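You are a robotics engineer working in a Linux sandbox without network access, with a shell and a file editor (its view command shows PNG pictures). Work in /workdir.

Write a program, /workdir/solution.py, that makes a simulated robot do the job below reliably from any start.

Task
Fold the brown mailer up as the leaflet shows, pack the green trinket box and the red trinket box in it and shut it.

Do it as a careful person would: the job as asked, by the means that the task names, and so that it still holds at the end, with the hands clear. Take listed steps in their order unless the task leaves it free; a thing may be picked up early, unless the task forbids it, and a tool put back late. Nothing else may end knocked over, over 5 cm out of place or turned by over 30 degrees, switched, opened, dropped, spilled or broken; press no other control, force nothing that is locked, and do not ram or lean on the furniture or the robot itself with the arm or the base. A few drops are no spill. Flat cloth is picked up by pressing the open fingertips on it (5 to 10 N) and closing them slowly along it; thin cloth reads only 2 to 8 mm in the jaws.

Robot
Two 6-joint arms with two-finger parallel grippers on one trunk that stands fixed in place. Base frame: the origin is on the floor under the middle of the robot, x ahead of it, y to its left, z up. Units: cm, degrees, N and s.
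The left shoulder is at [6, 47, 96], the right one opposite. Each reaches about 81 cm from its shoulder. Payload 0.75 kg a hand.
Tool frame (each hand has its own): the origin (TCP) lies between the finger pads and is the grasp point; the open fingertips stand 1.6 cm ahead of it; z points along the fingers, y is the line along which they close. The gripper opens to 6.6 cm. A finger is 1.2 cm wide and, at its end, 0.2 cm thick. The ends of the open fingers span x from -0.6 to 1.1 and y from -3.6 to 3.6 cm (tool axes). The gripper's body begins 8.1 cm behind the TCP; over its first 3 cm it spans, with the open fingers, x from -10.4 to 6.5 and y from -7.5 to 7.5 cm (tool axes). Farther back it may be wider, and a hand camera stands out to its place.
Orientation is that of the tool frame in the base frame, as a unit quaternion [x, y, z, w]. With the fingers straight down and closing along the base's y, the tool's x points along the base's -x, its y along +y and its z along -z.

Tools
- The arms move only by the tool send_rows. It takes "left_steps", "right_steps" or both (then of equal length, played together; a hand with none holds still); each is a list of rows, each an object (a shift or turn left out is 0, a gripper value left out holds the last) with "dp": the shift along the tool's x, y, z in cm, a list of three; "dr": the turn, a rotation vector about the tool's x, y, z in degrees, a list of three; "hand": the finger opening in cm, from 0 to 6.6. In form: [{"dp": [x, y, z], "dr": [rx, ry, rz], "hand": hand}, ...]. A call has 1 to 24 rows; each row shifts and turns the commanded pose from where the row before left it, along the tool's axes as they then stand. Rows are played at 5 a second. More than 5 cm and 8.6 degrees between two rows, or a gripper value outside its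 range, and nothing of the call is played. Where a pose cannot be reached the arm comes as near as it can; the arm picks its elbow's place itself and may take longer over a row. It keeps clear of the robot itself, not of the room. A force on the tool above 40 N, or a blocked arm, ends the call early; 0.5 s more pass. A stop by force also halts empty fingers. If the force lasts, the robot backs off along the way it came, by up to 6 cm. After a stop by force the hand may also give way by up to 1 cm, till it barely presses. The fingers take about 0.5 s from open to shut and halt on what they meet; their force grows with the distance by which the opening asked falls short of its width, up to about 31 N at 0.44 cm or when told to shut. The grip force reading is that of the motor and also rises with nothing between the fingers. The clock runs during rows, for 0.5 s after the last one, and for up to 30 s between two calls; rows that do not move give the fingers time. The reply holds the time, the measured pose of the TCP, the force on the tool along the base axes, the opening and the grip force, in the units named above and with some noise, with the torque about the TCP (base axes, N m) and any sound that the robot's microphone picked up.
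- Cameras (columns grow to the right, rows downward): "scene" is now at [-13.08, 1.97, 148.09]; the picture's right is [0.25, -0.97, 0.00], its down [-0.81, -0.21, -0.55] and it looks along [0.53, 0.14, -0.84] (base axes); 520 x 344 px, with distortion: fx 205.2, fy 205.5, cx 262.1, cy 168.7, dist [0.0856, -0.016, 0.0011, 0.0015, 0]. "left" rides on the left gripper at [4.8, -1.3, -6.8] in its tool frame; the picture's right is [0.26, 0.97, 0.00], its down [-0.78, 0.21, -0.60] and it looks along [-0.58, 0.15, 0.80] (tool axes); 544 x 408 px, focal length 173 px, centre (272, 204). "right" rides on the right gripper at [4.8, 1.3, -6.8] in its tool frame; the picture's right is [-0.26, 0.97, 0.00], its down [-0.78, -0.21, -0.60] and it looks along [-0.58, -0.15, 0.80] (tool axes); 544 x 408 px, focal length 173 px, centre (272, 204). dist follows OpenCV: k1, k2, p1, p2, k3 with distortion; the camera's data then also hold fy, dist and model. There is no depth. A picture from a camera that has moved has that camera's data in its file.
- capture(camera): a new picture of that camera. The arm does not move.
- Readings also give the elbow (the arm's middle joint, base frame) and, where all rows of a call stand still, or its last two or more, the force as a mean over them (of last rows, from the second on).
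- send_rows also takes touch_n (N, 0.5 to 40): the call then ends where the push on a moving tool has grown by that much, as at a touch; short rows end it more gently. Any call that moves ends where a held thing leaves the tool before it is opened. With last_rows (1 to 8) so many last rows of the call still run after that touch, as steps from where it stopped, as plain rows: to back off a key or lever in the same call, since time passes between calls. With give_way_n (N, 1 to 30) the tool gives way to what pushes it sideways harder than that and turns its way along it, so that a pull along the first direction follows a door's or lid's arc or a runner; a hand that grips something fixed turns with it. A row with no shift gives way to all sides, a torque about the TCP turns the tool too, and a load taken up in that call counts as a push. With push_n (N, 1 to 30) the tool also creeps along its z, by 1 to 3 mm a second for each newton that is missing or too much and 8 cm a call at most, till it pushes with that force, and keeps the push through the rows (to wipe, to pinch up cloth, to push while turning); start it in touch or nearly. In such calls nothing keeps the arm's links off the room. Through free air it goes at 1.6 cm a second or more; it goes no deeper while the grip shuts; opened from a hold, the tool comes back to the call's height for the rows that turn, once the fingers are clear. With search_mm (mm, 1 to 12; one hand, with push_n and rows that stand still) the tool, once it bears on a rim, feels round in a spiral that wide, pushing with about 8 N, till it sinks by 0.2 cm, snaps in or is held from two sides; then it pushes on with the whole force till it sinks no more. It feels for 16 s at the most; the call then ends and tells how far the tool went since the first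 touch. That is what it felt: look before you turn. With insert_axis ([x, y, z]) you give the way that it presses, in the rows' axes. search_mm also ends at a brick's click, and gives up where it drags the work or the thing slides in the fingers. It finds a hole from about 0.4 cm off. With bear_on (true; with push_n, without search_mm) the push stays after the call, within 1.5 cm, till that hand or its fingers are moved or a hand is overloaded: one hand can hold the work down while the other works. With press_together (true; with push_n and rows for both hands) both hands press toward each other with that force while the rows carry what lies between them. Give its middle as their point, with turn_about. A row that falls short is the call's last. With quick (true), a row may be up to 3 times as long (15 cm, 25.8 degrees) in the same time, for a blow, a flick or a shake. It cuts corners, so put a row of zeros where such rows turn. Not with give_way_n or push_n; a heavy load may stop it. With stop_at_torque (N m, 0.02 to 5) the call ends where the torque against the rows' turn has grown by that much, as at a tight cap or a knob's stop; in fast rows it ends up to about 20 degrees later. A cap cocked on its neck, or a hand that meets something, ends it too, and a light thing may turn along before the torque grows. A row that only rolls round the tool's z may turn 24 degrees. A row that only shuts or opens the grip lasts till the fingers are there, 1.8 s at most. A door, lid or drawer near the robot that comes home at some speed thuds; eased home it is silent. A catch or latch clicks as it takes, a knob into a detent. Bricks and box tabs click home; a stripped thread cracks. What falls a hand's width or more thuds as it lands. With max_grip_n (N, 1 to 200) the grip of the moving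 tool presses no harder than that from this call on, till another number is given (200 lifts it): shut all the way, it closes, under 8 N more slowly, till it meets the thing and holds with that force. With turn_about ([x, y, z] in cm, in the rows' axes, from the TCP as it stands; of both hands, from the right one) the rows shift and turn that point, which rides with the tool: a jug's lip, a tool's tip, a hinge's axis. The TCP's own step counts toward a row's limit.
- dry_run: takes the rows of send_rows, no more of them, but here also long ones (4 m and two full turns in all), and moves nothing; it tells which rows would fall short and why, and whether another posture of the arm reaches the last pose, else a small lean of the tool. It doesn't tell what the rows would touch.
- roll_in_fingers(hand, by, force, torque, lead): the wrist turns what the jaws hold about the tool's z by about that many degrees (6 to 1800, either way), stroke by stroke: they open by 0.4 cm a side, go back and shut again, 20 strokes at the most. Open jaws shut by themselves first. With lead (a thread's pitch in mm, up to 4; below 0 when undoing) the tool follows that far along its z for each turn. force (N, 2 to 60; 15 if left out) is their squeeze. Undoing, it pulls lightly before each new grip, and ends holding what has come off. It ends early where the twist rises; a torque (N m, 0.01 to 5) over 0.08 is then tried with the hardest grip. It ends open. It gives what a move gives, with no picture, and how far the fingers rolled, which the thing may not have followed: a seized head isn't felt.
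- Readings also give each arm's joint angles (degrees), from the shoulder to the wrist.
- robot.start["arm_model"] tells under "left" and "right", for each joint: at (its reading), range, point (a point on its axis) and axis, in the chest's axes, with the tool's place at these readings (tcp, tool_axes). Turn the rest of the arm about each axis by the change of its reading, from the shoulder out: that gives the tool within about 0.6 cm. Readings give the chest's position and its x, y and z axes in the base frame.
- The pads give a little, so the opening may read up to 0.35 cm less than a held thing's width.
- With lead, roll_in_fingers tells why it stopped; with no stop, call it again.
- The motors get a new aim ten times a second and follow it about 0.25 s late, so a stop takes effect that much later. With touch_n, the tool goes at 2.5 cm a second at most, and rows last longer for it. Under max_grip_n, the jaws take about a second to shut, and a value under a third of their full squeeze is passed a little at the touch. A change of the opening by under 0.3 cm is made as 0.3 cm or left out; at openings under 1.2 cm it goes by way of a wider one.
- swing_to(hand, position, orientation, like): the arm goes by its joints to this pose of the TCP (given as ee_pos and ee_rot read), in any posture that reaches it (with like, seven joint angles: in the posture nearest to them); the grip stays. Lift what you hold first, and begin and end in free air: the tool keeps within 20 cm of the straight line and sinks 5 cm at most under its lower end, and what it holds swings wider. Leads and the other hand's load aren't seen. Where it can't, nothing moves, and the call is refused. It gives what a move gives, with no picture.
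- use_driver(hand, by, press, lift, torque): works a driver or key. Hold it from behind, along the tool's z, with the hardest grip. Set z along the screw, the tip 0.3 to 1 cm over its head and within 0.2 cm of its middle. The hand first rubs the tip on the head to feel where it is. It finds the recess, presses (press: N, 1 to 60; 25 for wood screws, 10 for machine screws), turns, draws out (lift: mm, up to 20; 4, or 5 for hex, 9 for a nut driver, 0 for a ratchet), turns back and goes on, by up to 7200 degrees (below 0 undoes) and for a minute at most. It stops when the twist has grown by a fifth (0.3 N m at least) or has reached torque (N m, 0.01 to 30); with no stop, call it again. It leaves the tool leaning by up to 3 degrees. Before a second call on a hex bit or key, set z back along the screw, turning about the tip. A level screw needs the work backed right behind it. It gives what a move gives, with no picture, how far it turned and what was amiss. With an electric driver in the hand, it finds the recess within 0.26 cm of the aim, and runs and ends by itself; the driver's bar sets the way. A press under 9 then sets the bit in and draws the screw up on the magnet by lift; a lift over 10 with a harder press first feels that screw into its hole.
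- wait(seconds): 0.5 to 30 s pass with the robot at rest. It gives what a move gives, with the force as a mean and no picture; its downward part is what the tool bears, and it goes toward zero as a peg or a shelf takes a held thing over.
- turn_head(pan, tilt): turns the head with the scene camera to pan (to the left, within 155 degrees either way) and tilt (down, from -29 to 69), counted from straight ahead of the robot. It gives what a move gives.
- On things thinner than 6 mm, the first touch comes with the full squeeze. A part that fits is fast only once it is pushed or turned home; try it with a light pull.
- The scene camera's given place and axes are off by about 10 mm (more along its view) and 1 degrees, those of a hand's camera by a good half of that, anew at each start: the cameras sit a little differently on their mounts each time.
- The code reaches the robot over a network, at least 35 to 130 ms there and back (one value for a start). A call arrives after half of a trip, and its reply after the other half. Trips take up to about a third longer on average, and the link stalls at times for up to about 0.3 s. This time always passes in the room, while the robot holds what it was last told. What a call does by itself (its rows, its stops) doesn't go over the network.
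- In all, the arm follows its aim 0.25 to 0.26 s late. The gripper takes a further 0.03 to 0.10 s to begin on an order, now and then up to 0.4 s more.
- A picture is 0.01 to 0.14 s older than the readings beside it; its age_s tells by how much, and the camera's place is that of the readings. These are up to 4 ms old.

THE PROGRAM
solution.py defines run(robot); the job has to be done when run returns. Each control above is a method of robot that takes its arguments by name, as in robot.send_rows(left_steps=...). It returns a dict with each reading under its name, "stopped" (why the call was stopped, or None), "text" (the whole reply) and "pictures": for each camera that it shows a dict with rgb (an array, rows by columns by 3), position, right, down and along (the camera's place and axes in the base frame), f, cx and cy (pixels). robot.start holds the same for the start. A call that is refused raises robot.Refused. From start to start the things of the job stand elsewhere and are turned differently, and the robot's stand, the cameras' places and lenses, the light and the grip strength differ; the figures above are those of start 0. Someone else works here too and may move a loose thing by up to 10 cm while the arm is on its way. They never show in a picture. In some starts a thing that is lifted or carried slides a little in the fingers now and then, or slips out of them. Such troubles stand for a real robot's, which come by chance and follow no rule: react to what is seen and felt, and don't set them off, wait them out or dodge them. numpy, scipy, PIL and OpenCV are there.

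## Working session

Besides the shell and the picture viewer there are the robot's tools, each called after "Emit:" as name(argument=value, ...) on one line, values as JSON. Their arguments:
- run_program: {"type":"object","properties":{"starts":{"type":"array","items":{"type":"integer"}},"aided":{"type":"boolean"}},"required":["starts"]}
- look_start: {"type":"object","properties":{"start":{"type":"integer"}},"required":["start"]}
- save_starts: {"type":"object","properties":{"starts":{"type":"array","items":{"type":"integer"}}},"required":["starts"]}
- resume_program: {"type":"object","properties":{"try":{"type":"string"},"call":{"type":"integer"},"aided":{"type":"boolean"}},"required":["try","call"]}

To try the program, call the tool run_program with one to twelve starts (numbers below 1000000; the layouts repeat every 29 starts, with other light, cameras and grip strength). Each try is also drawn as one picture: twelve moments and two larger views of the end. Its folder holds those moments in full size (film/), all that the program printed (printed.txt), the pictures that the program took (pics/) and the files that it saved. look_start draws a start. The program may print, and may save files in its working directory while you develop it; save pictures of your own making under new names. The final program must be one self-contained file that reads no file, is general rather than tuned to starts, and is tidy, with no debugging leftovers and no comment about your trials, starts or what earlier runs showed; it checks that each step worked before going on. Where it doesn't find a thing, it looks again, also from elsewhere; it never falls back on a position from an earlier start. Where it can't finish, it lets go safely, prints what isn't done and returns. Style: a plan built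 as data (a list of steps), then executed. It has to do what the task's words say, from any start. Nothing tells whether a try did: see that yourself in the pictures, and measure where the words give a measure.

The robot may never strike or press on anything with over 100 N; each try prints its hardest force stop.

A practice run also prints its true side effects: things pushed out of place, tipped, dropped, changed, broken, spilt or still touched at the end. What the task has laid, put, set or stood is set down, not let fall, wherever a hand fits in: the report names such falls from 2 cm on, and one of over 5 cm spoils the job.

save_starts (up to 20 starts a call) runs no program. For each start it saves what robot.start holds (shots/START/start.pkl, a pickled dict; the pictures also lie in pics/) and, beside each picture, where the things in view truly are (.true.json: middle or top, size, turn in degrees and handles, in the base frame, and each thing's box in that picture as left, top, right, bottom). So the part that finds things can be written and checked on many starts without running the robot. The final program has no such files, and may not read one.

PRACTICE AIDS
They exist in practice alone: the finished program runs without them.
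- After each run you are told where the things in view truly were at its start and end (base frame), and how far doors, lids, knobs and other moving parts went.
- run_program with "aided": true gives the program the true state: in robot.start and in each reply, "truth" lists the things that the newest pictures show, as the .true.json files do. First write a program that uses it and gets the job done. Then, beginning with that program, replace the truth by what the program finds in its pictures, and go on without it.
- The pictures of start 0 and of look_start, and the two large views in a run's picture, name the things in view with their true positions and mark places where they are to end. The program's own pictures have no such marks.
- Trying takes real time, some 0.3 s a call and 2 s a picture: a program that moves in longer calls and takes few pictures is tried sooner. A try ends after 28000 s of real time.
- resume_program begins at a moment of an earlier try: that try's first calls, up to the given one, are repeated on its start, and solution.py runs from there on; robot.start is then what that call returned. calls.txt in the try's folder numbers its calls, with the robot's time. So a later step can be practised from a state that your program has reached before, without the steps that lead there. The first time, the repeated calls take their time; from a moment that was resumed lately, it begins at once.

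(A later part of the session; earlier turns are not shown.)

```bash
cd /workdir/v2; cat plan.py hold.py
```

```text
LIMITS = np.array([[-170, 170], [-100, 68], [10, 170], [-171, 171], [12, 122], [-171, 171]])
def _skin():
    g = np.mgrid[-20:20:0.9, -11:27:0.9].reshape(2, -1).T; k = LABELS[((g[:, 1] + 13) * 20).astype(int), ((g[:, 0] + 21) * 20).astype(int)]
    half = len(RIM) // 2
    return np.vstack([np.c_[g, 0 * k][k >= 0], RIM[:half] * [1, 1, 0]]), np.r_[k[k >= 0], RIM_OWNER[:half]]
SKIN, SKIN_OWNER = _skin()
def skin(m):
    R, t = m.frames()[:2]; return np.einsum('nij,nj->ni', R[SKIN_OWNER], SKIN) + t[SKIN_OWNER]
BODY = np.array([[-0.5, 0, -10.35, 1.8, 7.5, 1.1], [-5.3, 0, -13.1, 5.9, 2.3, 2.2], [3.4, 0, -9.9, 2.6, 2.4, 1.0], [-1, 0, -20, 3.4, 3.8, 5.0]])
BODY_POINTS = np.vstack([b[:3] + b[3:] * np.stack(np.meshgrid(*[np.linspace(-1, 1, int(h / 1.6) + 2) for h in b[3:]]), -1).reshape(-1, 3) for b in BODY])
@functools.lru_cache(None)
def finger_points(opening, step=0.25):
    s = np.r_[np.arange(-0.1, 3, step), np.arange(3, 7.6, 2 * step)]
    return np.vstack([np.c_[x, b * (opening / 2 + y), -s] for x in (np.minimum(0.5 + 0.26 * s, 2.2), -np.minimum(0.5 + 0.4 * s, 3.0)) for b in (1, -1) for y in (0.095 * s, np.minimum(0.22 + 0.43 * s, 2.5))])
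def hand_gaps(X, opening):
    """Distances of points (in the tool's axes, from between the fingertips) to the fingers and to the hand's body."""
    u, s, big = abs(X[:, 1]) - opening / 2, -X[:, 2], np.maximum; t = np.minimum(s, 6.3); x = abs(X[:, 0] + 0.07 * t) - 0.5 - 0.33 * t
    finger = big(big(big(0.095 * s - u, (u - 0.22 - 0.43 * s) * 0.92), big(u - 2.5, x * 0.95)), big(-0.1 - s, s - 9.3))
    return finger, functools.reduce(np.minimum, [box_gap(X - b[:3], b[3:]) for b in BODY])
def box_gap(X, half):
    d = abs(X) - half; return np.maximum(np.maximum(d[:, 0], d[:, 1]), d[:, 2])
class Posture:
    """The room that an arm takes up: points of its fingers, of its hand's body and of its forearm's middle line."""
    def __init__(s, a, q, opening):
        p, s.R, _, pivots = chain(a.h, q + a.zero); s.p = p + s.R @ a.tip + a.base; s.q, s.opening, s.held = q, opening, a.held
        s.fingers = s.p + finger_points(round(opening, 1), 0.5) @ s.R.T; s.body = s.p + BODY_POINTS @ s.R.T
        s.forearm = pivots[2] + (pivots[3] - pivots[2]) * np.linspace(0, 1, 13)[:, None]
    def near(s, X):
        """Which of the points are near the hand, and their distances to its fingers and to its body."""
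        X = (X - s.p) @ s.R; close = box_gap(X - [-2, 0, -12], np.array([14.5, 13.5, 17])) < 0
        return close, *hand_gaps(X[close], s.opening)
    def apart(s, taken, least=-np.inf):
        """By how much the arm is clearer than it has to be of the room that the other one takes."""
        hand, forearm = taken; _, fingers, body = s.near(hand); gap = min(body.min(initial=9) - 1.7, fingers.min(initial=9) - 1.0)
        if gap < least: return gap
        return min(gap, np.min(hand_gaps((forearm - s.p) @ s.R, s.opening)) - 6.0, cdist(np.vstack(taken), s.forearm[4::2]).min() - 6.0)
def thinned(X, size): return X[np.unique(np.round(X / size), axis=0, return_index=True)[1]]
def sweep(postures):
    """The room that an arm takes up in several postures: points of the hand and of the forearm."""
    return thinned(np.vstack([x for p in postures for x in (p.fingers, p.body)]), 1.2), thinned(np.vstack([p.forearm for p in postures]), 2.0)
def standing(a): return sweep([Posture(a, a.q, a.opening)])

class World:
    """The mailer, the table's edge, and the other things as boxes (centre, axes, half size)."""
    def __init__(s, m):
        s.m = m; s.edge = None; s.pressed, s.clicks = collections.Counter(), collections.Counter(); s.packed = set(); s.stage = None; s.tries = collections.Counter(); s.things = {'platform': (np.array([0, 0, 74.0]), np.eye(3), np.array([18.8, 70, 9.3]))}
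    def having(s, m):
        other = copy.copy(s); other.m = m; return other
    def gaps(s, posture, cloud, touch):
        fingers, body = posture.fingers, posture.body
        yield min(body[:, 2].min() - TABLE_Z - 1.2, 9 if 'table' in touch else fingers[:, 2].min() - TABLE_Z - 0.2)
        close, finger_gap, body_gap = posture.near(cloud[0]); allowed = np.array([n in touch for n in NAMES])
        yield min(body_gap.min(initial=9) - 0.7, finger_gap[~allowed[cloud[1][close]]].min(initial=9) - 0.4)
        for name, (centre, axes, half) in s.things.items():
            yield min(box_gap((body - centre) @ axes, half).min() - 1.0, box_gap((posture.forearm - centre) @ axes, half).min() - 5.0,
                      9 if name in touch else box_gap((fingers - centre) @ axes, half).min() - 0.6)
        if posture.held:
            centre, axes, half = posture.held; yield min(box_gap(((cloud[0] - posture.p) @ posture.R - centre) @ axes, half).min(), posture.p[2] - TABLE_Z - 4.0) - 0.5
    def room(s, posture, cloud=None, touch=(), other=None, least=-np.inf):
        """By how much the arm is clearer than it has to be. touch: what the fingers may meet."""
        room = posture.apart(other, least) if other else 9.0
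        for gap in s.gaps(posture, cloud or cloud_of(s.m), touch):
            if room < least: break
            room = min(room, gap)
        return room

class Mark:
    """A pose on a stroke, with the mailer's shape there, what the fingers may touch and how they push. alone: the other hand isn't there yet."""
    def __init__(s, p, R, opening, m, touch=(), load=None, alone=False):
        s.p, s.R, s.opening, s.m, s.touch, s.load, s.alone = p, R, opening, m, touch, np.zeros(3) if load is None else load, alone
    def __iter__(s): return iter((s.p, s.R, s.opening, s.load))
def cloud_of(m):
    """Points all over the mailer, and the panel that each belongs to."""
    if isinstance(m, tuple): return m
    if 'cloud' not in m.memo(): m.known['cloud'] = skin(m), SKIN_OWNER
    return m.known['cloud']
def joined(shapes):
    X, owner = map(np.concatenate, zip(*map(cloud_of, shapes))); ix = np.unique(np.c_[np.round(X / 0.6), owner], axis=0, return_index=True)[1]
    return X[ix], owner[ix]
def strain(q):
    """How awkward a posture is: stretched, near a joint's stop or near the wrist's dead point."""
    return (max(0, 45 - q[2]) / 20) ** 2 + (max(0, 30 - q[4]) / 14) ** 2 + (max(0, q[1] - 58) / 9) ** 2 + (max(0, abs(q[5]) - 140) / 40) ** 2 + (max(0, q[2] - 140) / 15) ** 2
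def allowed(q, slack=0.0): return q is not None and (q > LIMITS[:, 0] - slack).all() and (q < LIMITS[:, 1] + slack).all()
def reach_cost(a, p, R):
    q = a.solve(p, R); return strain(q) if allowed(q, 6) else np.inf
def tightness(gap): return 2.5 * max(0, 1 - gap) ** 2

class Stroke:
    """A way for one arm through some marks. It may come with the stroke by which the other arm holds the mailer."""
    def __init__(s, arm, marks, postures, cost, gap):
        s.arm, s.marks, s.postures, s.cost, s.gap, s.hold = arm, marks, postures, cost, gap, None
    def taken(s): return sweep([p for p, k in zip(s.postures, s.marks) if not k.alone])
def joints_for(a, marks):
    out = []
    for k in marks:
        q = a.solve(k.p, k.R)
        if not allowed(q) or (out and abs(q - out[-1]).max() > 100): return None
        out.append(q)
    return out
def strokes(w, options, other=None, least=-0.25, limit=9.0):
    """The strokes that are within reach and clear, cheapest first. options: (cost, arm, function that gives the marks, the strain in that cost)."""
    ready = []
    for n, (cost, a, make, counted) in enumerate(sorted(options, key=lambda option: option[0])):
        while ready and ready[0][0] <= cost: yield heapq.heappop(ready)[2]
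        if cost > limit: break
        marks = make(); joints = joints_for(a, marks)
        if joints is None: continue
        cost += max(map(strain, joints)) - counted; gap, postures = 1.0, []
        for k, q in list(zip(marks, joints))[::-1]:
            postures.insert(0, Posture(a, q, k.opening)); gap = min(gap, w.room(postures[0], cloud_of(k.m), k.touch, None if k.alone else other, least))
            if gap < least: break
        else:
            cost += tightness(gap); heapq.heappush(ready, (cost, n, Stroke(a, marks, postures, cost, gap)))
    yield from (stroke for cost, _, stroke in sorted(ready) if cost <= limit)
def choose(w, options, **limits):
    for stroke in strokes(w, options, **limits): return stroke
    raise NoRoom('there is no room for the hand')
def choose_beside(rig, w, a, options):
    """The stroke for one hand while the other one stays where it is."""
    return choose(w, [o for o in options if o[1] is a], other=standing(rig.other(a)), least=-0.9, limit=16)
def choose_pair(rig, w, options, holders, in_step=False, least=-0.25):
    """A stroke for one hand, and one by which the other hand holds the mailer. holders(arm, stroke) gives the options for that."""
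    best, cost, pools = None, 12.0, {}
    for stroke in itertools.islice(strokes(w, options, limit=8), 30):
        if stroke.cost + 0.3 > cost: break
        b = rig.other(stroke.arm)
        if b not in pools: pools[b] = itertools.tee(itertools.islice(strokes(w, holders(b, stroke), limit=5), 200), 1)[0]
        for hold in copy.copy(pools[b]):
            if stroke.cost + hold.cost > cost - 0.1: break
            gap = 1.0
            for i, (k, posture) in enumerate(zip(hold.marks[::-1], hold.postures[::-1])):
                if gap > least and not k.alone: gap = min(gap, posture.apart(sweep([stroke.postures[-1 - i]]) if in_step else stroke.taken, least))
            total = stroke.cost + hold.cost + tightness(gap - least - 0.25)
            if gap > least and total < cost: best, stroke.hold, cost = stroke, hold, total
    if best is None: raise NoRoom('there is no room for both hands')
    best.cost = cost
    return best
@functools.lru_cache(None)
def attitudes(leans, turn, around=30):
    """Tool axes that point down with these leans, in all directions and spun about the fingers."""
    return [(lean, rot(lean * np.array([cosd(az), sind(az), 0])) @ np.diag([-1.0, 1, -1]) @ Rz(spin))
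            for lean in leans for az in range(0, 360 if lean else 1, around) for spin in range(0, 360, turn)]

def raised(a, q, height, radius=99.0):
    """The posture with the fingertips at least that high, and the wrist no farther out than radius."""
    p, R = a.pose(q); p = p + max(0, TABLE_Z + height - p[2]) * UP; wrist = p - R[:, 2] * (HAND + 1.5) - SH[a.h]
    r = math.hypot(*wrist[:2]); p[:2] -= wrist[:2] / r * max(0, r - min(radius, math.sqrt(max(58.5 ** 2 - wrist[2] ** 2, 100))))
    up = a.solve(p, R)
    return up if allowed(up, 2) and abs(up - q).max() < 110 else q
def route(w, a, q1, opening, other, margin):
    """Postures that lead from the arm's goal to q1 through free air."""
    q0, best = a.goal, (-np.inf, None)
    room = lambda q: min(w.room(Posture(a, q, o), other=other) for o in {round(opening, 1), round(a.opening, 1)})
    ends = [(a.pose(q)[0], room(q)) for q in (q0, q1)]
    for h0, h1, radius in [(0, 0, 99)] + [(h, k, r) for r in (99, 40, 28) for h, k in ((10, 10), (17, 17), (26, 0), (0, 26), (26, 26), (32, 32))]:
        via = [q0, raised(a, q0, h0), raised(a, q0, h0, radius), raised(a, q1, h1, radius), raised(a, q1, h1), q1]; worst = np.inf
        for u, v in zip(via, via[1:]):
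            n = int(abs((v - u) * [1, 1, 0.9, 0.4, 0.45, 0.25]).max() / 1.6)
            for t in np.arange(1, n + 1) / max(n, 1):
                if worst < best[0]: break
                q = u + (v - u) * t; p = a.pose(q)[0]
                worst = min(worst, room(q) - min([margin] + [gap - 0.3 + 0.2 * np.linalg.norm(p - end) for end, gap in ends]))
        if worst > best[0]: best = worst, [v for u, v in zip(via, via[1:]) if abs(v - u).max() > 0.01]
        if worst >= 0: break
    if best[0] < 0.1 - margin: raise NoWay('there is no free way for the %s arm' % a.h)
    return best[1]
def travel(rig, w, a, q1, opening=None, margin=1.5):
    """Take the arm through free air to the posture q1."""
    rows, q0 = [], a.goal; a.planted = False
    for q in route(w, a, q1, a.opening if opening is None else opening, standing(rig.other(a)), margin):
        rows += [(v, None, np.zeros(3)) for v in rig.blend(a, q0, q)]; q0 = q
    rows += [(q1, None, np.zeros(3))]; rows[len(rows) // 2] = (rows[len(rows) // 2][0], opening, np.zeros(3))
    rig.play({a: rows})

CREASE = {'F': 16.1, 'B': 16.1, 'L': 14.4, 'T': 13.4, 'e': 4.8, 'o': 11.3, 't': 10.7, 'i': 10.7, 'w': 10.1}
def hand_of(name): return -1 if name[0] == 'l' else 1
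def springs_to(angle): return max(0.0, 0.58 * (angle - 13))
def moment(name, angle, rest):
    """What it takes (N cm) to bend a crease to that angle from where it rests."""
    peak = 15 + max(rest, 0) / 0.58
    return CREASE[name[-1]] * (1.4 + 0.002 * angle) * min(1.0, max(0.0, angle - rest) / (peak - rest))
def bending_force(m, shape, names, point, helped=0.0, softness=1.0):
    """The force at a point that holds these creases of the mailer in that shape."""
    _, _, axes, pivots = shape.frames(); levers = np.array([np.cross(axes[IDX[n]], point - pivots[IDX[n]]) for n in names])
    need = np.array([moment(n, shape[n], m[n]) for n in names]) - helped
    return np.linalg.solve(levers.T @ levers + softness * np.eye(3), levers.T @ need)
def lowest(R, opening):
    """The height of the fingers' lowest point, from between the fingertips."""
    return (finger_points(opening) @ R[2]).min()
def bearing(shape, panel, x, y, R, opening=0.0, finger=0):
    """Where the hand is when a finger bears on the panel's outer face at (x, y)."""
    A, t = (v[IDX[panel]] for v in shape.frames()[:2]); p = A @ [x, y, 0] + t - R[:, 1] * finger * opening / 2
    P = finger_points(round(opening, 1)); P = (p + P[P[:, 1] * finger >= 0] @ R.T - t) @ A
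    u = np.clip((P[:, :2] + [21, 13]) * 20, 0, 839).astype(int); on = LABELS[u[:, 1], u[:, 0]] == IDX[panel]
    return p - A[:, 2] * (P[on, 2].max(initial=0) + THICK / 2)
def option(cost, a, make, *values, counted=0.0): return cost + counted, a, functools.partial(make, *values), counted

def finger_holds(a, m, cloud, spots):
    """The shut fingers bear on the floor, or on the top of a finished side wall. spots: (cost, x, y)."""
    def make(p, R, touch):
        p = p - lowest(R, 0) * UP
        return [Mark(p + 2.5 * UP - 0.5 * R[:, 2], R, 0, m, alone=True), Mark(p, R, 0, cloud, touch)]
    for cost, x, y in spots:
        on_wall = abs(x) > 7.5; p = m.at('floor', x, y, 5.55 if on_wall else THICK / 2)
        touch = [n for n in NAMES if n[0] == 'lr'[x > 0] and n[1] != 'w'] if on_wall else ('floor', 'B', 'table')
        for lean, R in attitudes((0, 14, 28), 180) if on_wall else attitudes((0, 14, 28, 42), 45):
            R = m.R @ R; effort = reach_cost(a, p, R)
            if effort < 3: yield option(cost + (lean / (30 if on_wall else 45)) ** 2, a, make, p, R, touch, counted=effort)
def wall_holds(a, m, cloud, spots):
    """The jaws take the front wall from above and press it down. spots: (cost, x)."""
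    upright = m.copy(F=max(m['F'], 87))
    def make(x, R):
        p = m.at('F', x, -9.0)
        return [Mark(p - 4 * R[:, 2], R, 2.6, m, alone=True), Mark(p, R, 2.6, m, ('F',), alone=True), Mark(upright.at('F', x, -9.0), R, 0.3, cloud, ('F',))]
    for (cost, x), side, out, flip in itertools.product(spots, (0, 15, -15, 30, -30, 42, -42), (0, 10), (1, -1)):
        yield option(cost + (side / 40) ** 2 + out / 30, a, make, x, m.R @ rot([out, 0, 0]) @ rot([0, side, 0]) @ frame(-UP, y=[0, flip, 0]))
def holds(m, floor=(), wall=()):
    def options(a, stroke):
        cloud = joined([k.m for k in stroke.marks]); return [*finger_holds(a, m, cloud, floor), *wall_holds(a, m, cloud, wall)]
    return options

def stand_by(rig, w, a, margin=1.5):
    p = np.array([30, 3 - 39 * SIGN[a.h], 105.0]); travel(rig, w, a, a.solve(p, stance(a.h, p, 5, 0, 0)), margin=margin)
def stance(h, p, lean, swing, spin):
    """Tool axes at p: leaning away from the shoulder, swung to the left of that, and spun about the fingers."""
    d = np.asarray(p) - SH[h]
    return Rz(math.degrees(math.atan2(d[1], d[0]))) @ rot([swing, -lean, 0]) @ np.diag([-1.0, 1, -1]) @ Rz(spin)
def approach(rig, w, stroke):
    """Bring the hand to the start of its stroke."""
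    a = stroke.arm; travel(rig, w, a, stroke.postures[0].q, stroke.marks[0].opening); rig.settle(a, 0.15)
def begin(rig, w, stroke):
    """Take the other arm away if it is in the way, go to the start and see that the mailer hasn't moved meanwhile."""
    b = rig.other(stroke.arm)
    if Posture(b, b.q, b.opening).apart(sweep(stroke.postures)) < 2.5: stand_by(rig, w, b)
    approach(rig, w, stroke); check_still(rig, w)
def bear_down(rig, a, force):
    load = force
    for _ in range(3):
        rig.press(a, -load * UP)
        if abs(a.force[2] - force) < 3: break
        load = min(force + 10, load + 0.8 * (force - a.force[2]))
def take(rig, a, mark):
    """Go in with open jaws and shut them."""
    rig.move(a, [mark], speed=1.2); rig.settle(a); rig.grip(a, 0, max_grip_n=200); a.gripping = True
def hold_down(rig, w, hold, force):
    a, last = hold.arm, hold.marks[-1]; begin(rig, w, hold)
    if len(hold.marks) == 2: rig.move(a, [(last.p + 0.7 * UP, last.R)], speed=0.8)
    else: take(rig, a, hold.marks[1])
    rig.move(a, [(last.p, last.R, None, -6 * UP)], speed=0.4); bear_down(rig, a, force); trace(rig, a, 'hold')
def withdraw(rig, a, *shifts):
    """Stop pushing, then shift the hand."""
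    p, R = a.pose(); a.goal = a.q.copy(); rig.move(a, [(p + shift, R) for shift in (0, *shifts)], speed=1.5)
def release(rig, a, opening, distance):
    """Open the jaws where they are and draw them back."""
    a.goal, a.gripping = a.q.copy(), False; rig.move(a, [(*a.pose(), opening)]); rig.grip(a, opening); withdraw(rig, a, -distance * a.pose()[1][:, 2])
def let_go(rig, hold):
    if len(hold.marks) == 2: withdraw(rig, hold.arm, 3 * UP)
    else: release(rig, hold.arm, 2.6, np.linalg.norm(hold.marks[0].p - hold.marks[1].p) + 0.5)
def beside(rig, w, stroke, options):
    """With the mailer held: see where it lies now, fit the stroke to that and go to its start."""
    glance(rig, w); stroke = choose_beside(rig, w, stroke.arm, options(w.m)); describe(w, stroke); approach(rig, w, stroke)
    return stroke.marks

def between(a, marks):
    """Steps through the marks, with the jaws moving a little at a time."""
    steps = []
    for k in marks:
        p, R, opening, load = steps[-1] if steps else (*a.pose(a.goal), a.opening, wrench(a.load)); turn = rv(k.R @ R.T)
        n = 0 if k.opening is None else math.ceil(abs(k.opening - opening) / 0.6 - 0.3)
        steps += [(p + (k.p - p) * t, rot(turn * t) @ R, opening + (k.opening - opening) * t, load + (wrench(k.load) - load) * t) for t in np.arange(1, n) / max(n, 1)]
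        steps.append((k.p, k.R, k.opening, wrench(k.load)))
    return steps
def braced(b, load):
    """A row in which the holding arm leans against the other one's push."""
    return b.goal, None, np.r_[-0.6 * load[:2], b.load[2]]
def stretched(rows, n): return [rows[((i + 1) * len(rows) - 1) // n] for i in range(n)]
def pushing(mark, load): return Mark(mark.p, mark.R, mark.opening, mark.m, load=load)
def gripping(marks): return [Mark(k.p, k.R, None, k.m, load=k.load) for k in marks]
def follow(rig, a, marks, most, extra=(0, 0, 0), holder=None, holder_marks=None, **options):
    """Go through the marks; where the hand lags, it pushes harder, by up to most newtons. Returns that extra force."""
    a.planted = False
    for i, k in enumerate(marks):
        plans = {a: rig.rows(a, between(a, [pushing(k, wrench(k.load) + wrench(extra))]), 0.8)}
        if holder_marks: plans[holder] = stretched(rig.rows(holder, [holder_marks[i]], 0.3), len(plans[a]))
        elif holder: plans[holder] = [braced(holder, load) for _, _, load in plans[a]]
        rig.play(plans, **options); trace(rig, a, 'f x[%s]' % fmt(np.array(extra) @ WORLD[0].m.R, 0), k is marks[-1]); lag = k.p - a.pose()[0]
        if np.linalg.norm(lag) > 3.5: raise Trouble('the %s hand is held up' % a.h)
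        J = jacobian(a.h, a.q)[:3] * 180 / math.pi; soft = J @ (J.T / np.degrees(STIFF)[:, None]) / 100
        extra = extra + 0.6 * np.linalg.solve(soft + 0.05 * np.eye(3), lag); extra *= min(1, most / (np.linalg.norm(extra) + 1e-9))
    return extra
def ease_back(rig, a, marks, holder):
    """Go back through the marks with a fading push, so that the flap doesn't snap."""
    rows = rig.rows(a, between(a, [pushing(k, k.load * ramp(-i, 1 - len(marks), 1)) for i, k in enumerate(marks[::-1])]), 1.5)
    rig.play({a: rows, holder: [braced(holder, load) for _, _, load in rows]})
```

```bash
cd /workdir/v2; cat fold.py steps.py main.py
```

```text
def curled(m, side, outer, rolled):
    """The mailer with a side flap's outer wall at one angle, and its two upper creases bent by rolled in all."""
    top = min(max(m[side + 't'], 0.5 * rolled if rolled < 28 else 0.8 * rolled - 8), 95)
    return m.copy(**{side + 'o': outer, side + 't': top, side + 'i': rolled - top}, **{side + ear: max(m[side + ear], outer) for ear in ('fe', 'be')})
def inward(m, name): return m.R[:, 1] if name == 'F' else -hand_of(name) * m.R[:, 0]
def on_flap(name, r, along):
    """The point of the blank that lies r beyond a flap's crease."""
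    return (along, -5.65 - r) if name == 'F' else (hand_of(name) * (r + (8.0 if name[-1] == 'e' else 14.3)), along)
def lying(m, name):
    """Whether a flap's edge is too near the table for a fingertip to get under it."""
    return m.at(name, *on_flap(name, FLAP, LIFT_SPOTS[name[-1]][0]))[2] < TABLE_Z + 1.1
def rolled_in(m, side): return m[side + 'o'] > 75 and m[side + 't'] + m[side + 'i'] > 160

FLAP = 5.31
LIFT_SPOTS = {'F': (-2.2, 2.2, -4.5, 4.5), 'e': (7.9,), 'i': (0.0, -0.8, 0.8)}
PRY_FORCE, LIGHT_SQUEEZE = {'F': 14, 'e': 7, 'i': 9}, 9
SIDE_CURL = (2, 3), (5, 8), (9, 13), (14, 21), (20, 30), (27, 36), (35, 41), (46, 46), (58, 51), (70, 56), (82, 62)
def hook_point(R, d, opening):
    """The lowest point on the inner edge of the fingertip that pushes along d, from between the fingertips."""
    return np.r_[(R @ [0, -np.sign(R[:, 1] @ d) * opening / 2, 0.1])[:2], lowest(R, opening)]
def lift_options(rig, m, name, top):
    """The inner face of a finger takes a flap by its edge and carries it round: off the table if it lies there, else to the angle top."""
    side, d, flat, squeeze = name[0], inward(m, name), lying(m, name), PRY_FORCE[name[-1]]
    if name[-1] == 'i':
        hinges = side + 'o', side + 't', name
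        shapes = [curled(m, side, outer, max(rolled, m[name] + m[side + 't'])) for outer, rolled in SIDE_CURL if m[side + 'o'] < outer <= (35 if flat else top)]
    else:
        hinges = name,; angles = (5, 11, 18, 27, 36, 44) if flat else [t for t in (20, 30, 42, 55, 70, 85, 100, 115, 130, 143, 155) if t < top - 4] + [top]
        shapes = [m.copy(**{name: t}) for t in angles if t > m[name] + 2]
    def make(R, y):
        finger = -np.sign(R[:, 1] @ d); edge = m.at(name, *on_flap(name, FLAP, y), -THICK / 2); lap = 0 if flat else min(1.3, edge[2] - TABLE_Z - 0.15)
        grab = lambda shape: shape.at(name, *on_flap(name, FLAP, y), -THICK / 2) + lap * R[:, 2] / -R[2, 2] + 0.095 * lap * d
        wide = 6.0 if flat else 3.6; start = grab(m) - 0.5 * d - hook_point(R, d, wide) + (TABLE_Z - edge[2]) * flat * UP; touch = (*hinges, 'table')
        marks = [Mark(start - 0.3 * d - 2.5 * R[:, 2], R, wide, m), Mark(start, R, wide, m, touch)]; hook = hook_point(R, d, 3.6)
        for shape in shapes:
            slope = sum(shape[n] for n in hinges); radius = FLAP - lap - (1.7 - lap) * ramp(slope, 75, 115)
            along = shape.at(name, *on_flap(name, 0, y)) - shape.at(name, *on_flap(name, 1, y))
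            p = bearing(shape, name, *on_flap(name, radius, y), R, 3.6, finger) if slope > 68 and not flat else grab(shape) - hook
            force = bending_force(m, shape, hinges, shape.at(name, *on_flap(name, FLAP if slope < 68 else radius, y)))
            force += along * max(0, (squeeze if flat and len(marks) < 5 else min(squeeze, LIGHT_SQUEEZE + 6 * (not flat))) - force @ d) * (ramp(slope, 75, 30) if flat else ramp(slope, 70, 10))
            marks.append(Mark(p, R, 3.6, shape, touch, wrench(force, hook)))
        return marks
    leans = (0, 5, -5, 10, -10) if flat else (0, 10, -10, 20, -20, 28, -28)
    for (k, y), a, lean, more, flip in itertools.product(enumerate(LIFT_SPOTS[name[-1]]), rig.arms, leans, (0, 4) if name == 'F' else (0,), (1, -1)):
        R = rot(lean * d) @ rot(-((5.5 if flat else 12) + more) * np.cross(UP, d)) @ frame(-UP, y=d * flip)
        yield option(0.2 * k + (lean / (8 if flat else 20)) ** 2 + more / 3, a, make, R, y)
def plan_lift(rig, w, name, top):
    m, away = w.m, -hand_of(name)
    if name == 'F': holders = holds(m, [(0.2 * abs(x), x, 1.5) for x in (-6.5, -4, -2, 0, 2, 4, 6.5)])
    elif name[-1] == 'e': holders = holds(m, [(0.05 * x + 0.1 * (8 - y), away * x, y) for x in (1, 4, 6.5) for y in (8, 4)])
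    elif rolled_in(m, 'lr'[away > 0]): holders = holds(m, [(0.1 * abs(y), away * 7.9, y) for y in (0, -2)] + [(0.3, away * x, -0.5) for x in (0, 3)])
    else: holders = holds(m, [(0.1 * (x + 3), away * x, y) for x in (-1, 1, 3) for y in (-1.5, 0.5)], [(0.6 + 0.1 * x, away * x) for x in (2.2, 4)])
    return choose_pair(rig, w, lift_options(rig, m, name, top), holders)
def tip_height(a):
    p, R = a.pose(); return p[2] + lowest(R, round(a.opening, 1))
def find_edge(rig, a, b, mark, d, squeeze):
    """Set a fingertip on the table outside the card's edge and close it against that, keeping it down on the table. Returns how far the hand is off its plan."""
    rig.move(a, [(mark.p + 0.6 * UP, mark.R)], speed=1.0); rig.settle(a); rig.move(a, [(mark.p - 0.25 * UP, mark.R, None, -UP)], speed=0.3); trace(rig, a, 'land')
    p, R = a.pose(); table, down = tip_height(a), 3.5; rig.press(a, -down * UP)
    for force, opening in ((2, 5.2), (3, 4.4), (3, 3.6), (4, 2.8), ((squeeze + 4) / 2, 0), (squeeze, 0)):
        above = tip_height(a) - table; down += min(3, 25 * max(0, above - 0.03)); p[2] = table - lowest(R, round(max(opening, a.opening - 0.8), 1))
        rig.play({a: rig.rows(a, [(p, R, opening, force * d - down * UP)]), b: [braced(b, force * d)]}, max_grip_n=max(1.5, force / 2)); trace(rig, a, 'close %.2f %.1f' % (tip_height(a) - table, down))
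        if a.opening < 1.2: raise Trouble('the finger missed the edge')
    return min(0.2, table - TABLE_Z) * UP + ((p - mark.p) @ d + 0.7) * d
def pry(rig, a, b, marks, d, squeeze):
    """The gripper's own force limit keeps the finger against the card's edge while the arm lifts it."""
    shift = find_edge(rig, a, b, marks[1], d, squeeze)
    for part, force in ((marks[2:5], squeeze), (marks[5:], min(squeeze, LIGHT_SQUEEZE))):
        if part: rig.move(a, [(k.p + shift, k.R, None, k.load) for k in part], speed=0.5, max_grip_n=force / 2); trace(rig, a, 'pry', True)
    k = marks[-1]; lag = k.p[2] + shift[2] - a.pose()[0][2]
    if lag > 0.4: rig.move(a, [(k.p + shift + lag * UP, k.R, None, k.load)], speed=0.5); trace(rig, a, 'more', True)
    p, R = a.pose(); a.goal = a.q.copy()
    rig.play({a: rig.rows(a, [(p, R, min(6.6, a.opening + 0.6)), (p - 1.2 * d, R), (p - 1.2 * d + 3 * UP, R)], 1.5), b: [braced(b, 0 * d)]}, max_grip_n=200)
def lift(rig, w, stroke, name, top):
    a, b, d = stroke.arm, stroke.hold.arm, inward(w.m, name); hold_down(rig, w, stroke.hold, 24)
    marks = beside(rig, w, stroke, lambda m: lift_options(rig, m, name, top)); start = marks[1]
    if start.opening > 5: pry(rig, a, b, marks, d, PRY_FORCE[name[-1]])
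    else:
        rig.move(a, [start], speed=1.0); rig.settle(a); first = Mark(start.p + 0.55 * d, start.R, start.opening, w.m, (), marks[2].load * [1, 1, 0, 0, 0, 0])
        follow(rig, a, [first] + marks[2:], 5, holder=b)
        ease_back(rig, a, [k for k in marks[2:] if k.m[name[0] + 'o' if name[-1] == 'i' else name] > springs_to(top) - 14], b); withdraw(rig, a, -d, -d + 5 * UP)
    let_go(rig, stroke.hold)

def round_options(rig, m, name, spot, shapes, turns, leans, steepest=0.45):
    """The shut fingers take a small flap round by its outer face. turns: (cost, function from first tool axes and shape to tool axes)."""
    rest = m[name]; normals = np.array([shape.axes(name)[:, 2] for shape in shapes]); ends = [0, len(shapes) // 2, -1]
    def make(first, turn):
        marks = []
        for shape, normal in zip(shapes, normals):
            R = turn(first, shape); touch = (name, PANELS[name][0]) if shape[name] > 150 else (name,)
            marks.append(Mark(bearing(shape, name, *spot, R), R, 0, shape, touch, normal * moment(name, shape[name], rest) / 3.55))
        start, R = marks[0].p - 0.75 * normals[0], marks[0].R
        return [Mark(start - 3.8 * R[:, 2], R, 0, m), Mark(start, R, 0, m)] + marks
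    for lean, R in attitudes(leans, 30, 20):
        R = m.R @ R
        for cost, turn in turns if -R[:, 2] @ normals[0] < steepest else ():
            axes = [turn(R, shapes[i]) for i in ends]; against = max(-A[:, 2] @ normals[i] for A, i in zip(axes, ends))
            for a in rig.arms if against < steepest else ():
                effort = reach_cost(a, shapes[0].at(name, *spot), axes[0])
                if effort < 3: effort = max(effort, reach_cost(a, shapes[-1].at(name, *spot), axes[-1]))
                if effort < 3: yield option(cost + (lean / 68) ** 2 + 3 * max(0, against) ** 2, a, make, R, turn, counted=effort)
def angles_to(rest, top, step): return np.linspace(rest, top, max(1, math.ceil((top - rest) / step)) + 1)
def ear_options(rig, m, ear):
    front, sx = ear[1] == 'f', hand_of(ear); wall = lambda t: {'F': max(86, m['F'])} if front else {'B': m['B'] + (min(m['B'], 18) - m['B']) * ramp(t, 100, 175)}
    shapes = [m.copy(**{ear: t}, **wall(t)) for t in angles_to(m[ear], 174, 18)]
    turns = [(swing / 150, lambda R, shape, swing=swing: Rz(-sx * swing * ramp(shape[ear], 45, 174)) @ R) for swing in ((0,) if front else (0, 25, 50))]
    return round_options(rig, m, ear, (sx * 11.7, -8.1) if front else (sx * 11.9, 9.2), shapes, turns, (0, 14, 28, 42, 54) if front else (20, 28, 36, 44, 52, 60), 0.45 if front else 0.64)
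def plan_ear(rig, w, ear):
    away = -hand_of(ear)
    if ear[1] == 'f': holders = holds(w.m, wall=[(0.1 * x, away * x) for x in (2.2, 4.2, 6)])
    else: holders = holds(w.m, [(0.08 * abs(x - 1), away * x, y) for x in (-1, 2, 5) for y in (-2, 1)])
    return choose_pair(rig, w, ear_options(rig, w.m, ear), holders)
def push_round(rig, w, stroke, name, options, force):
    a, b = stroke.arm, stroke.hold.arm; hold_down(rig, w, stroke.hold, force); marks = beside(rig, w, stroke, options)
    rig.move(a, [marks[1]], speed=1.5); follow(rig, a, marks[2:], 5, holder=b)
    ease_back(rig, a, [k for k in marks[2:] if k.m[name] > 68], b); withdraw(rig, a, -5 * a.pose()[1][:, 2]); let_go(rig, stroke.hold)
def fold_ear(rig, w, stroke, ear): push_round(rig, w, stroke, ear, lambda m: ear_options(rig, m, ear), 22)

def back_options(a, m, ear, helped=False):
    """The jaws take a back ear as a handle, swing the back wall up by it and press the ear down on the floor. helped: the other hand holds the floor."""
    spot = hand_of(ear) * 11.2, 7.5; rest = m['B']; touch = (ear, ear[0] + 'fe', 'floor', ear[0] + 'o', 'table')
    def make(first, last, flip):
        marks = []
        for t in angles_to(rest, 92, 13):
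            shape = m.copy(B=t, **{ear: 82}); p = shape.at(ear, *spot); _, y, z = (p - shape.at('B', 0, 5.65)) @ m.R; need = moment('B', t, rest)
            R = m.R @ rot([last + (first - last) * (92 - t) / 92, 0, 0]) @ frame(-UP, y=[flip, 0, 0])
            push = np.clip((need + 18 * y) / z, 0, 8); force = np.array([0, -push, -(18 if push else need / -y)])
            if helped: force = np.array([0, -z, y]) * need / (y * y + z * z)
            marks.append(Mark(p, R, 0.3, shape.copy(B=min(t, 88)), touch, m.R @ force if t < 91 else -(15 if helped else 24) * UP, t < 91 and not helped))
        p, R = m.at(ear, *spot), marks[0].R
        return [Mark(p - 3.5 * R[:, 2], R, 3.5, m, alone=not helped), Mark(p, R, 3.5, m, touch, alone=not helped)] + marks
    for first, last, flip in itertools.product((-30, -20, -10, 0), (12, 16, 20, 24, 28, 35), (1, -1)):
        yield option(((last - 20) / 20) ** 2 + ((first + 30) / 30) ** 2, a, make, first, last, flip)
def first_back_options(rig, m): return [o for a in rig.arms for o in back_options(a, m, 'lbe', True)]
def plan_back(rig, w):
    return choose_pair(rig, w, first_back_options(rig, w.m), holds(w.m, [(0.1 * x, x, y) for x in (0, 3, 6.5) for y in (-2, 0)]))
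def take_back(rig, a, marks, holder=None):
    take(rig, a, marks[1]); trace(rig, a, 'grip', True)
    if a.opening < 0.08: raise Trouble('the jaws missed the ear')
    follow(rig, a, gripping(marks[2:]), 6, holder=holder); bear_down(rig, a, 24)
def raise_back(rig, w, stroke):
    a, b = stroke.arm, stroke.hold.arm; hold_down(rig, w, stroke.hold, 24); marks = beside(rig, w, stroke, lambda m: first_back_options(rig, m))
    take_back(rig, a, marks, b); ease_back(rig, a, gripping([k for k in marks[2:] if k.m['B'] > 42]), b); release(rig, a, 3.0, 4); let_go(rig, stroke.hold)

def roll_options(rig, m, side):
    """One fingertip rolls the inner wall over the ears while the other finger backs the outer wall."""
    sx, inner = hand_of(side), side + 'i'; d = inward(m, inner); hinges = side + 'o', side + 't', inner; outer0, rolled0 = m[side + 'o'], m[side + 't'] + m[inner]
    stages = [(outer0, rolled0, 1), (0.6 * outer0 + 28, 0.6 * rolled0 + 22, 1), (72, 55, 1), (84, 68, 1), (92, 80, 1), (92, 90, 1), (92, 102, 1), (92, 116, 0.75), (91, 134, 0.4), (90, 150, 0.23), (90, 180, 0.19)]
    shapes = [curled(m, side, max(outer, outer0), max(rolled, rolled0)) for outer, rolled, _ in stages]
    def make(out, forward, y, flip):
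        marks = []
        for shape, (_, rolled, share) in zip(shapes, stages):
            lean = out * share; R = m.R @ rot([0, sx * lean, 0]) @ rot([forward, 0, 0]) @ frame(-UP, y=[flip, 0, 0]); finger = np.sign(R[:, 1] @ d)
            p = bearing(shape, inner, sx * 17.9, y, R, 0.0, finger); span = min(6.5, (p - shape.at(side + 'o', sx * 12.5, 0, -THICK / 2)) @ d / cosd(lean))
            backed = rolled > 75 and p[2] - span * sind(lean) < TABLE_Z + 4.95; span = span if backed else 6.3; tip = R[:, 1] * finger * span / 2
            force = (bending_force(m, shape, hinges, p) + 3 * d * backed) * ramp(rolled, 180, 135)
            marks.append(Mark(p - tip, R, max(span, 1.2), shape, (*hinges, side + 'fe', side + 'be'), wrench(force, tip)))
        k = marks[0]; start = k.p - m.axes(inner)[:, 2] * [1, 1, 0] - 0.3 * d
        return [Mark(start - 3.5 * k.R[:, 2], k.R, k.opening, m), Mark(start, k.R, k.opening, m)] + marks
    for a, out, forward, y, flip in itertools.product(rig.arms, (19, 24), (0, 7, 12, 18, 24, 32), (0.0, 0.8, -1.5), (1, -1)):
        yield option((forward / 28) ** 2 + 0.1 * abs(y) + (24 - out) / 15, a, make, out, forward, y, flip)
def plan_roll(rig, w, side):
    m, far = w.m, 'lr'[side == 'l']
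    if rolled_in(m, far): return choose_pair(rig, w, roll_options(rig, m, side), holds(m, [(0.1 * abs(y), hand_of(far) * 7.9, y) for y in (0, -2)]))
    return choose_pair(rig, w, roll_options(rig, m.copy(B=88, **{far + 'be': 90}), side), lambda a, stroke: back_options(a, m, far + 'be'), least=-0.7)
def squeeze_home(rig, a, mark, axis):
    """The jaws squeeze the double wall while the hand rocks, so that the tabs creep over the floor into their slots."""
    rig.press(a, 0 * UP, 0, max_grip_n=200); trace(rig, a, 'squeeze', True); p = np.r_[mark.p[:2], a.pose()[0][2]]
    for swing in (8, 8, 12):
        for lean in (swing, -3):
            rig.move(a, [(p, rot(lean * axis) @ mark.R, None, -3 * UP)], turn=2.5); trace(rig, a, 'rock %d' % lean, True)
        if a.opening < 1.05: break
def roll_side(rig, w, stroke, side):
    a, hold = stroke.arm, stroke.hold; b, by_ear = hold.arm, len(hold.marks) > 3; w.pressed[side] = w.clicks[side] = 0
    if by_ear:
        begin(rig, w, hold); take_back(rig, b, hold.marks); p, R = b.pose(); turn = rot(-9 * w.m.R[:, 0])
        rig.move(b, [(p + (turn - np.eye(3)) @ w.m.R @ [0, -3.2, 1.5], turn @ R, None, -7 * UP)], speed=0.3); w.m['B'] = 87; trace(rig, b, 'hold', True)
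    else: hold_down(rig, w, hold, 18)
    marks = beside(rig, w, stroke, lambda m: roll_options(rig, m.copy(B=max(m['B'], 87)), side)); rig.move(a, [marks[1]], speed=1.5)
    extra = follow(rig, a, marks[2:6], 3, holder=b, max_grip_n=200); follow(rig, a, marks[6:-1], 5, extra, holder=b)
    squeeze_home(rig, a, marks[-1], hand_of(side) * w.m.R[:, 1]); release(rig, a, 3.2, 6.5); trace(rig, a, 'open', True)
    if by_ear: release(rig, b, 2.5, 6)
    else: let_go(rig, hold)
SEAT_SPOTS = 0, -2.5, 2
def plan_seat(rig, w, side):
    spots = [(0, hand_of(side) * 7.8, SEAT_SPOTS[w.pressed[side] % 3]), (1, hand_of(side) * 7.8, -1)]
    return choose(w, [o for a in rig.arms for o in finger_holds(a, w.m, cloud_of(w.m), spots)])
def seat(rig, w, stroke, side):
    """The shut fingers press the top of a rolled wall down till its tabs click."""
    hold_down(rig, w, stroke, 18 + 2 * w.pressed[side]); trace(rig, stroke.arm, 'seat', True); let_go(rig, stroke); w.pressed[side] += 1
def seated(w, side): return w.pressed[side] >= (1 if w.clicks[side] >= 2 else len(SEAT_SPOTS))

Step = collections.namedtuple('Step', 'what stage plan action subject result done')
def side_steps(side, word, stage):
    flap = side + 'o', side + 't', side + 'i'; shape = lambda *angles, **more: dict(zip(flap, angles), **more)
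    return [Step('lift the %s side flap off the table' % word, stage, plan_lift, lift, (flap[2], 82), shape(5, 20, 4), lambda w: not lying(w.m, flap[2]) or rolled_in(w.m, side)),
            Step('raise the %s outer wall' % word, stage, plan_lift, lift, (flap[2], 82), shape(35, 30, 5), lambda w: w.m[flap[0]] > 27),
            Step('roll the %s inner wall over the ears' % word, stage, plan_roll, roll_side, (side,), shape(90, 90, 90, F=89, B=88), lambda w: rolled_in(w.m, side)),
            Step('press the %s wall home' % word, stage, plan_seat, seat, (side,), shape(90, 90, 90), lambda w: seated(w, side))]
def ear_step(ear, words, **more):
    return Step('fold the %s ear in' % words, 'walls', plan_ear, fold_ear, (ear,), {ear: 90, **more}, lambda w: w.m[ear] > (74 if ear[1] == 'f' else 80) or w.m[ear[0] + 'o'] > 24)
def wing_step(wing, word):
    return Step('fold the %s lid wing' % word, 'box', plan_wing, fold_wing, (wing,), {wing: 89}, lambda w: w.m[wing] > 80 or w.m['L'] > 68)
PLAN = [Step('lift the front wall off the table', 'blank', plan_lift, lift, ('F', 160), dict(F=13), lambda w: not lying(w.m, 'F')),
        Step('raise the front wall', 'blank', plan_lift, lift, ('F', 160), dict(F=80, lfe=-25, rfe=-25), lambda w: w.m['F'] > 62),
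        Step('lift a back ear as a handle', 'blank', plan_lift, lift, ('lbe', 172), dict(lbe=13), lambda w: not lying(w.m, 'lbe') or w.m['B'] > 15),
        Step('crease that ear', 'blank', plan_lift, lift, ('lbe', 172), dict(lbe=88), lambda w: w.m['lbe'] > 72 or w.m['B'] > 15),
        Step('raise the back wall', 'blank', plan_back, raise_back, (), dict(B=45), lambda w: w.m['B'] > 36 or w.m['rbe'] > 45),
        ear_step('rbe', 'right back', B=35), ear_step('rfe', 'right front', F=85), ear_step('lfe', 'left front', F=85),
        *side_steps('r', 'right', 'walls'), *side_steps('l', 'left', 'box'),
        *[Step('pack the %s trinket box' % which, 'box', None, pack, (), {}, lambda w, n=n: len(w.packed) >= n) for n, which in ((1, 'first'), (2, 'second'))],
        wing_step('lw', 'left'), wing_step('rw', 'right'),
        Step('fold the tuck flap', 'box', plan_tuck, fold_tuck, (), dict(L=20, T=32), lambda w: w.m['T'] > 22 or w.m['L'] > 68),
        Step('tuck the lid in', 'box', plan_lid, shut_lid, (), dict(L=90, T=89), lambda w: w.m['L'] > 68),
        Step('press the lid shut', 'box', plan_press, press_lid, (), dict(L=91, T=89), lambda w: w.m['L'] > 82 and w.pressed['L'])]

def recover(rig, w):
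    """Stop pushing, let go of the mailer and draw the hands back from it."""
    near = [a for a in rig.arms if np.linalg.norm(cloud_of(w.m)[0] - a.pose()[0], axis=1).min() < 7 or w.room(Posture(a, a.q, a.opening)) < 1.0]
    for a in rig.arms: a.gripping, a.held = False, None
    with contextlib.suppress(Trouble):
        if near: rig.play({a: [(a.q, min(6.6, a.opening + 1.5) if a.opening > 0.1 else None, np.zeros(3))] * 3 for a in near}, max_grip_n=200)
    for a in near:
        with contextlib.suppress(Trouble): withdraw(rig, a, -6 * a.pose()[1][:, 2])
def attempt(rig, w, step, ahead, settled):
    """One go at a step, or at sliding the mailer to where the steps ahead can be done. Returns whether the step itself was tried."""
    if not settled:
        path = better_place(rig, w, ahead)
        if path:
            slide(rig, w, path); return False
    stroke = step.plan(rig, w, *step.subject) if step.plan else None
    if stroke: describe(w, stroke)
    heard = rig.clicks
    try: step.action(rig, w, stroke, *step.subject)
    finally: w.clicks[step.subject[0] if step.subject else None] += rig.clicks - heard
    w.m = w.m.copy(**step.result)
    return True
def execute(rig, w, plan):
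    while True:
        todo = [step for step in plan if not step.done(w)]
        if not todo: return
        step = todo[0]; checkpoint(rig, w); log('##', step.what, BASE[0] + len(LOG) - 1); before = w.m; settled = w.stage == step.stage; w.tries[step.what] += settled or 0.4
        if w.tries[step.what] > 7: raise Trouble('could not ' + step.what)
        try:
            if attempt(rig, w, step, [later for later in todo if later.stage == step.stage], settled): w.stage = step.stage
        except NoRoom as trouble:
            log('  NOROOM', trouble); w.stage = None; recover(rig, w)
        except Trouble as trouble:
            log('  TROUBLE', trouble); recover(rig, w)
        look(rig, w, {name: (before[name], angle) for name, angle in step.result.items()})
        if stop_here(step, w): checkpoint(rig, w); return
def run(robot):
    resumed(robot); rig, w = Rig(robot), World(Mailer([40, 10, TABLE_Z + THICK / 2], np.eye(3)))
    try:
        if not restore(rig, w): survey(rig, w); look(rig, w, {})
        execute(rig, w, PLAN)
    except (Trouble, Lost) as trouble: log('GIVE UP', trouble)
    except Exception: log(traceback.format_exc())
    finally: save_log()
```

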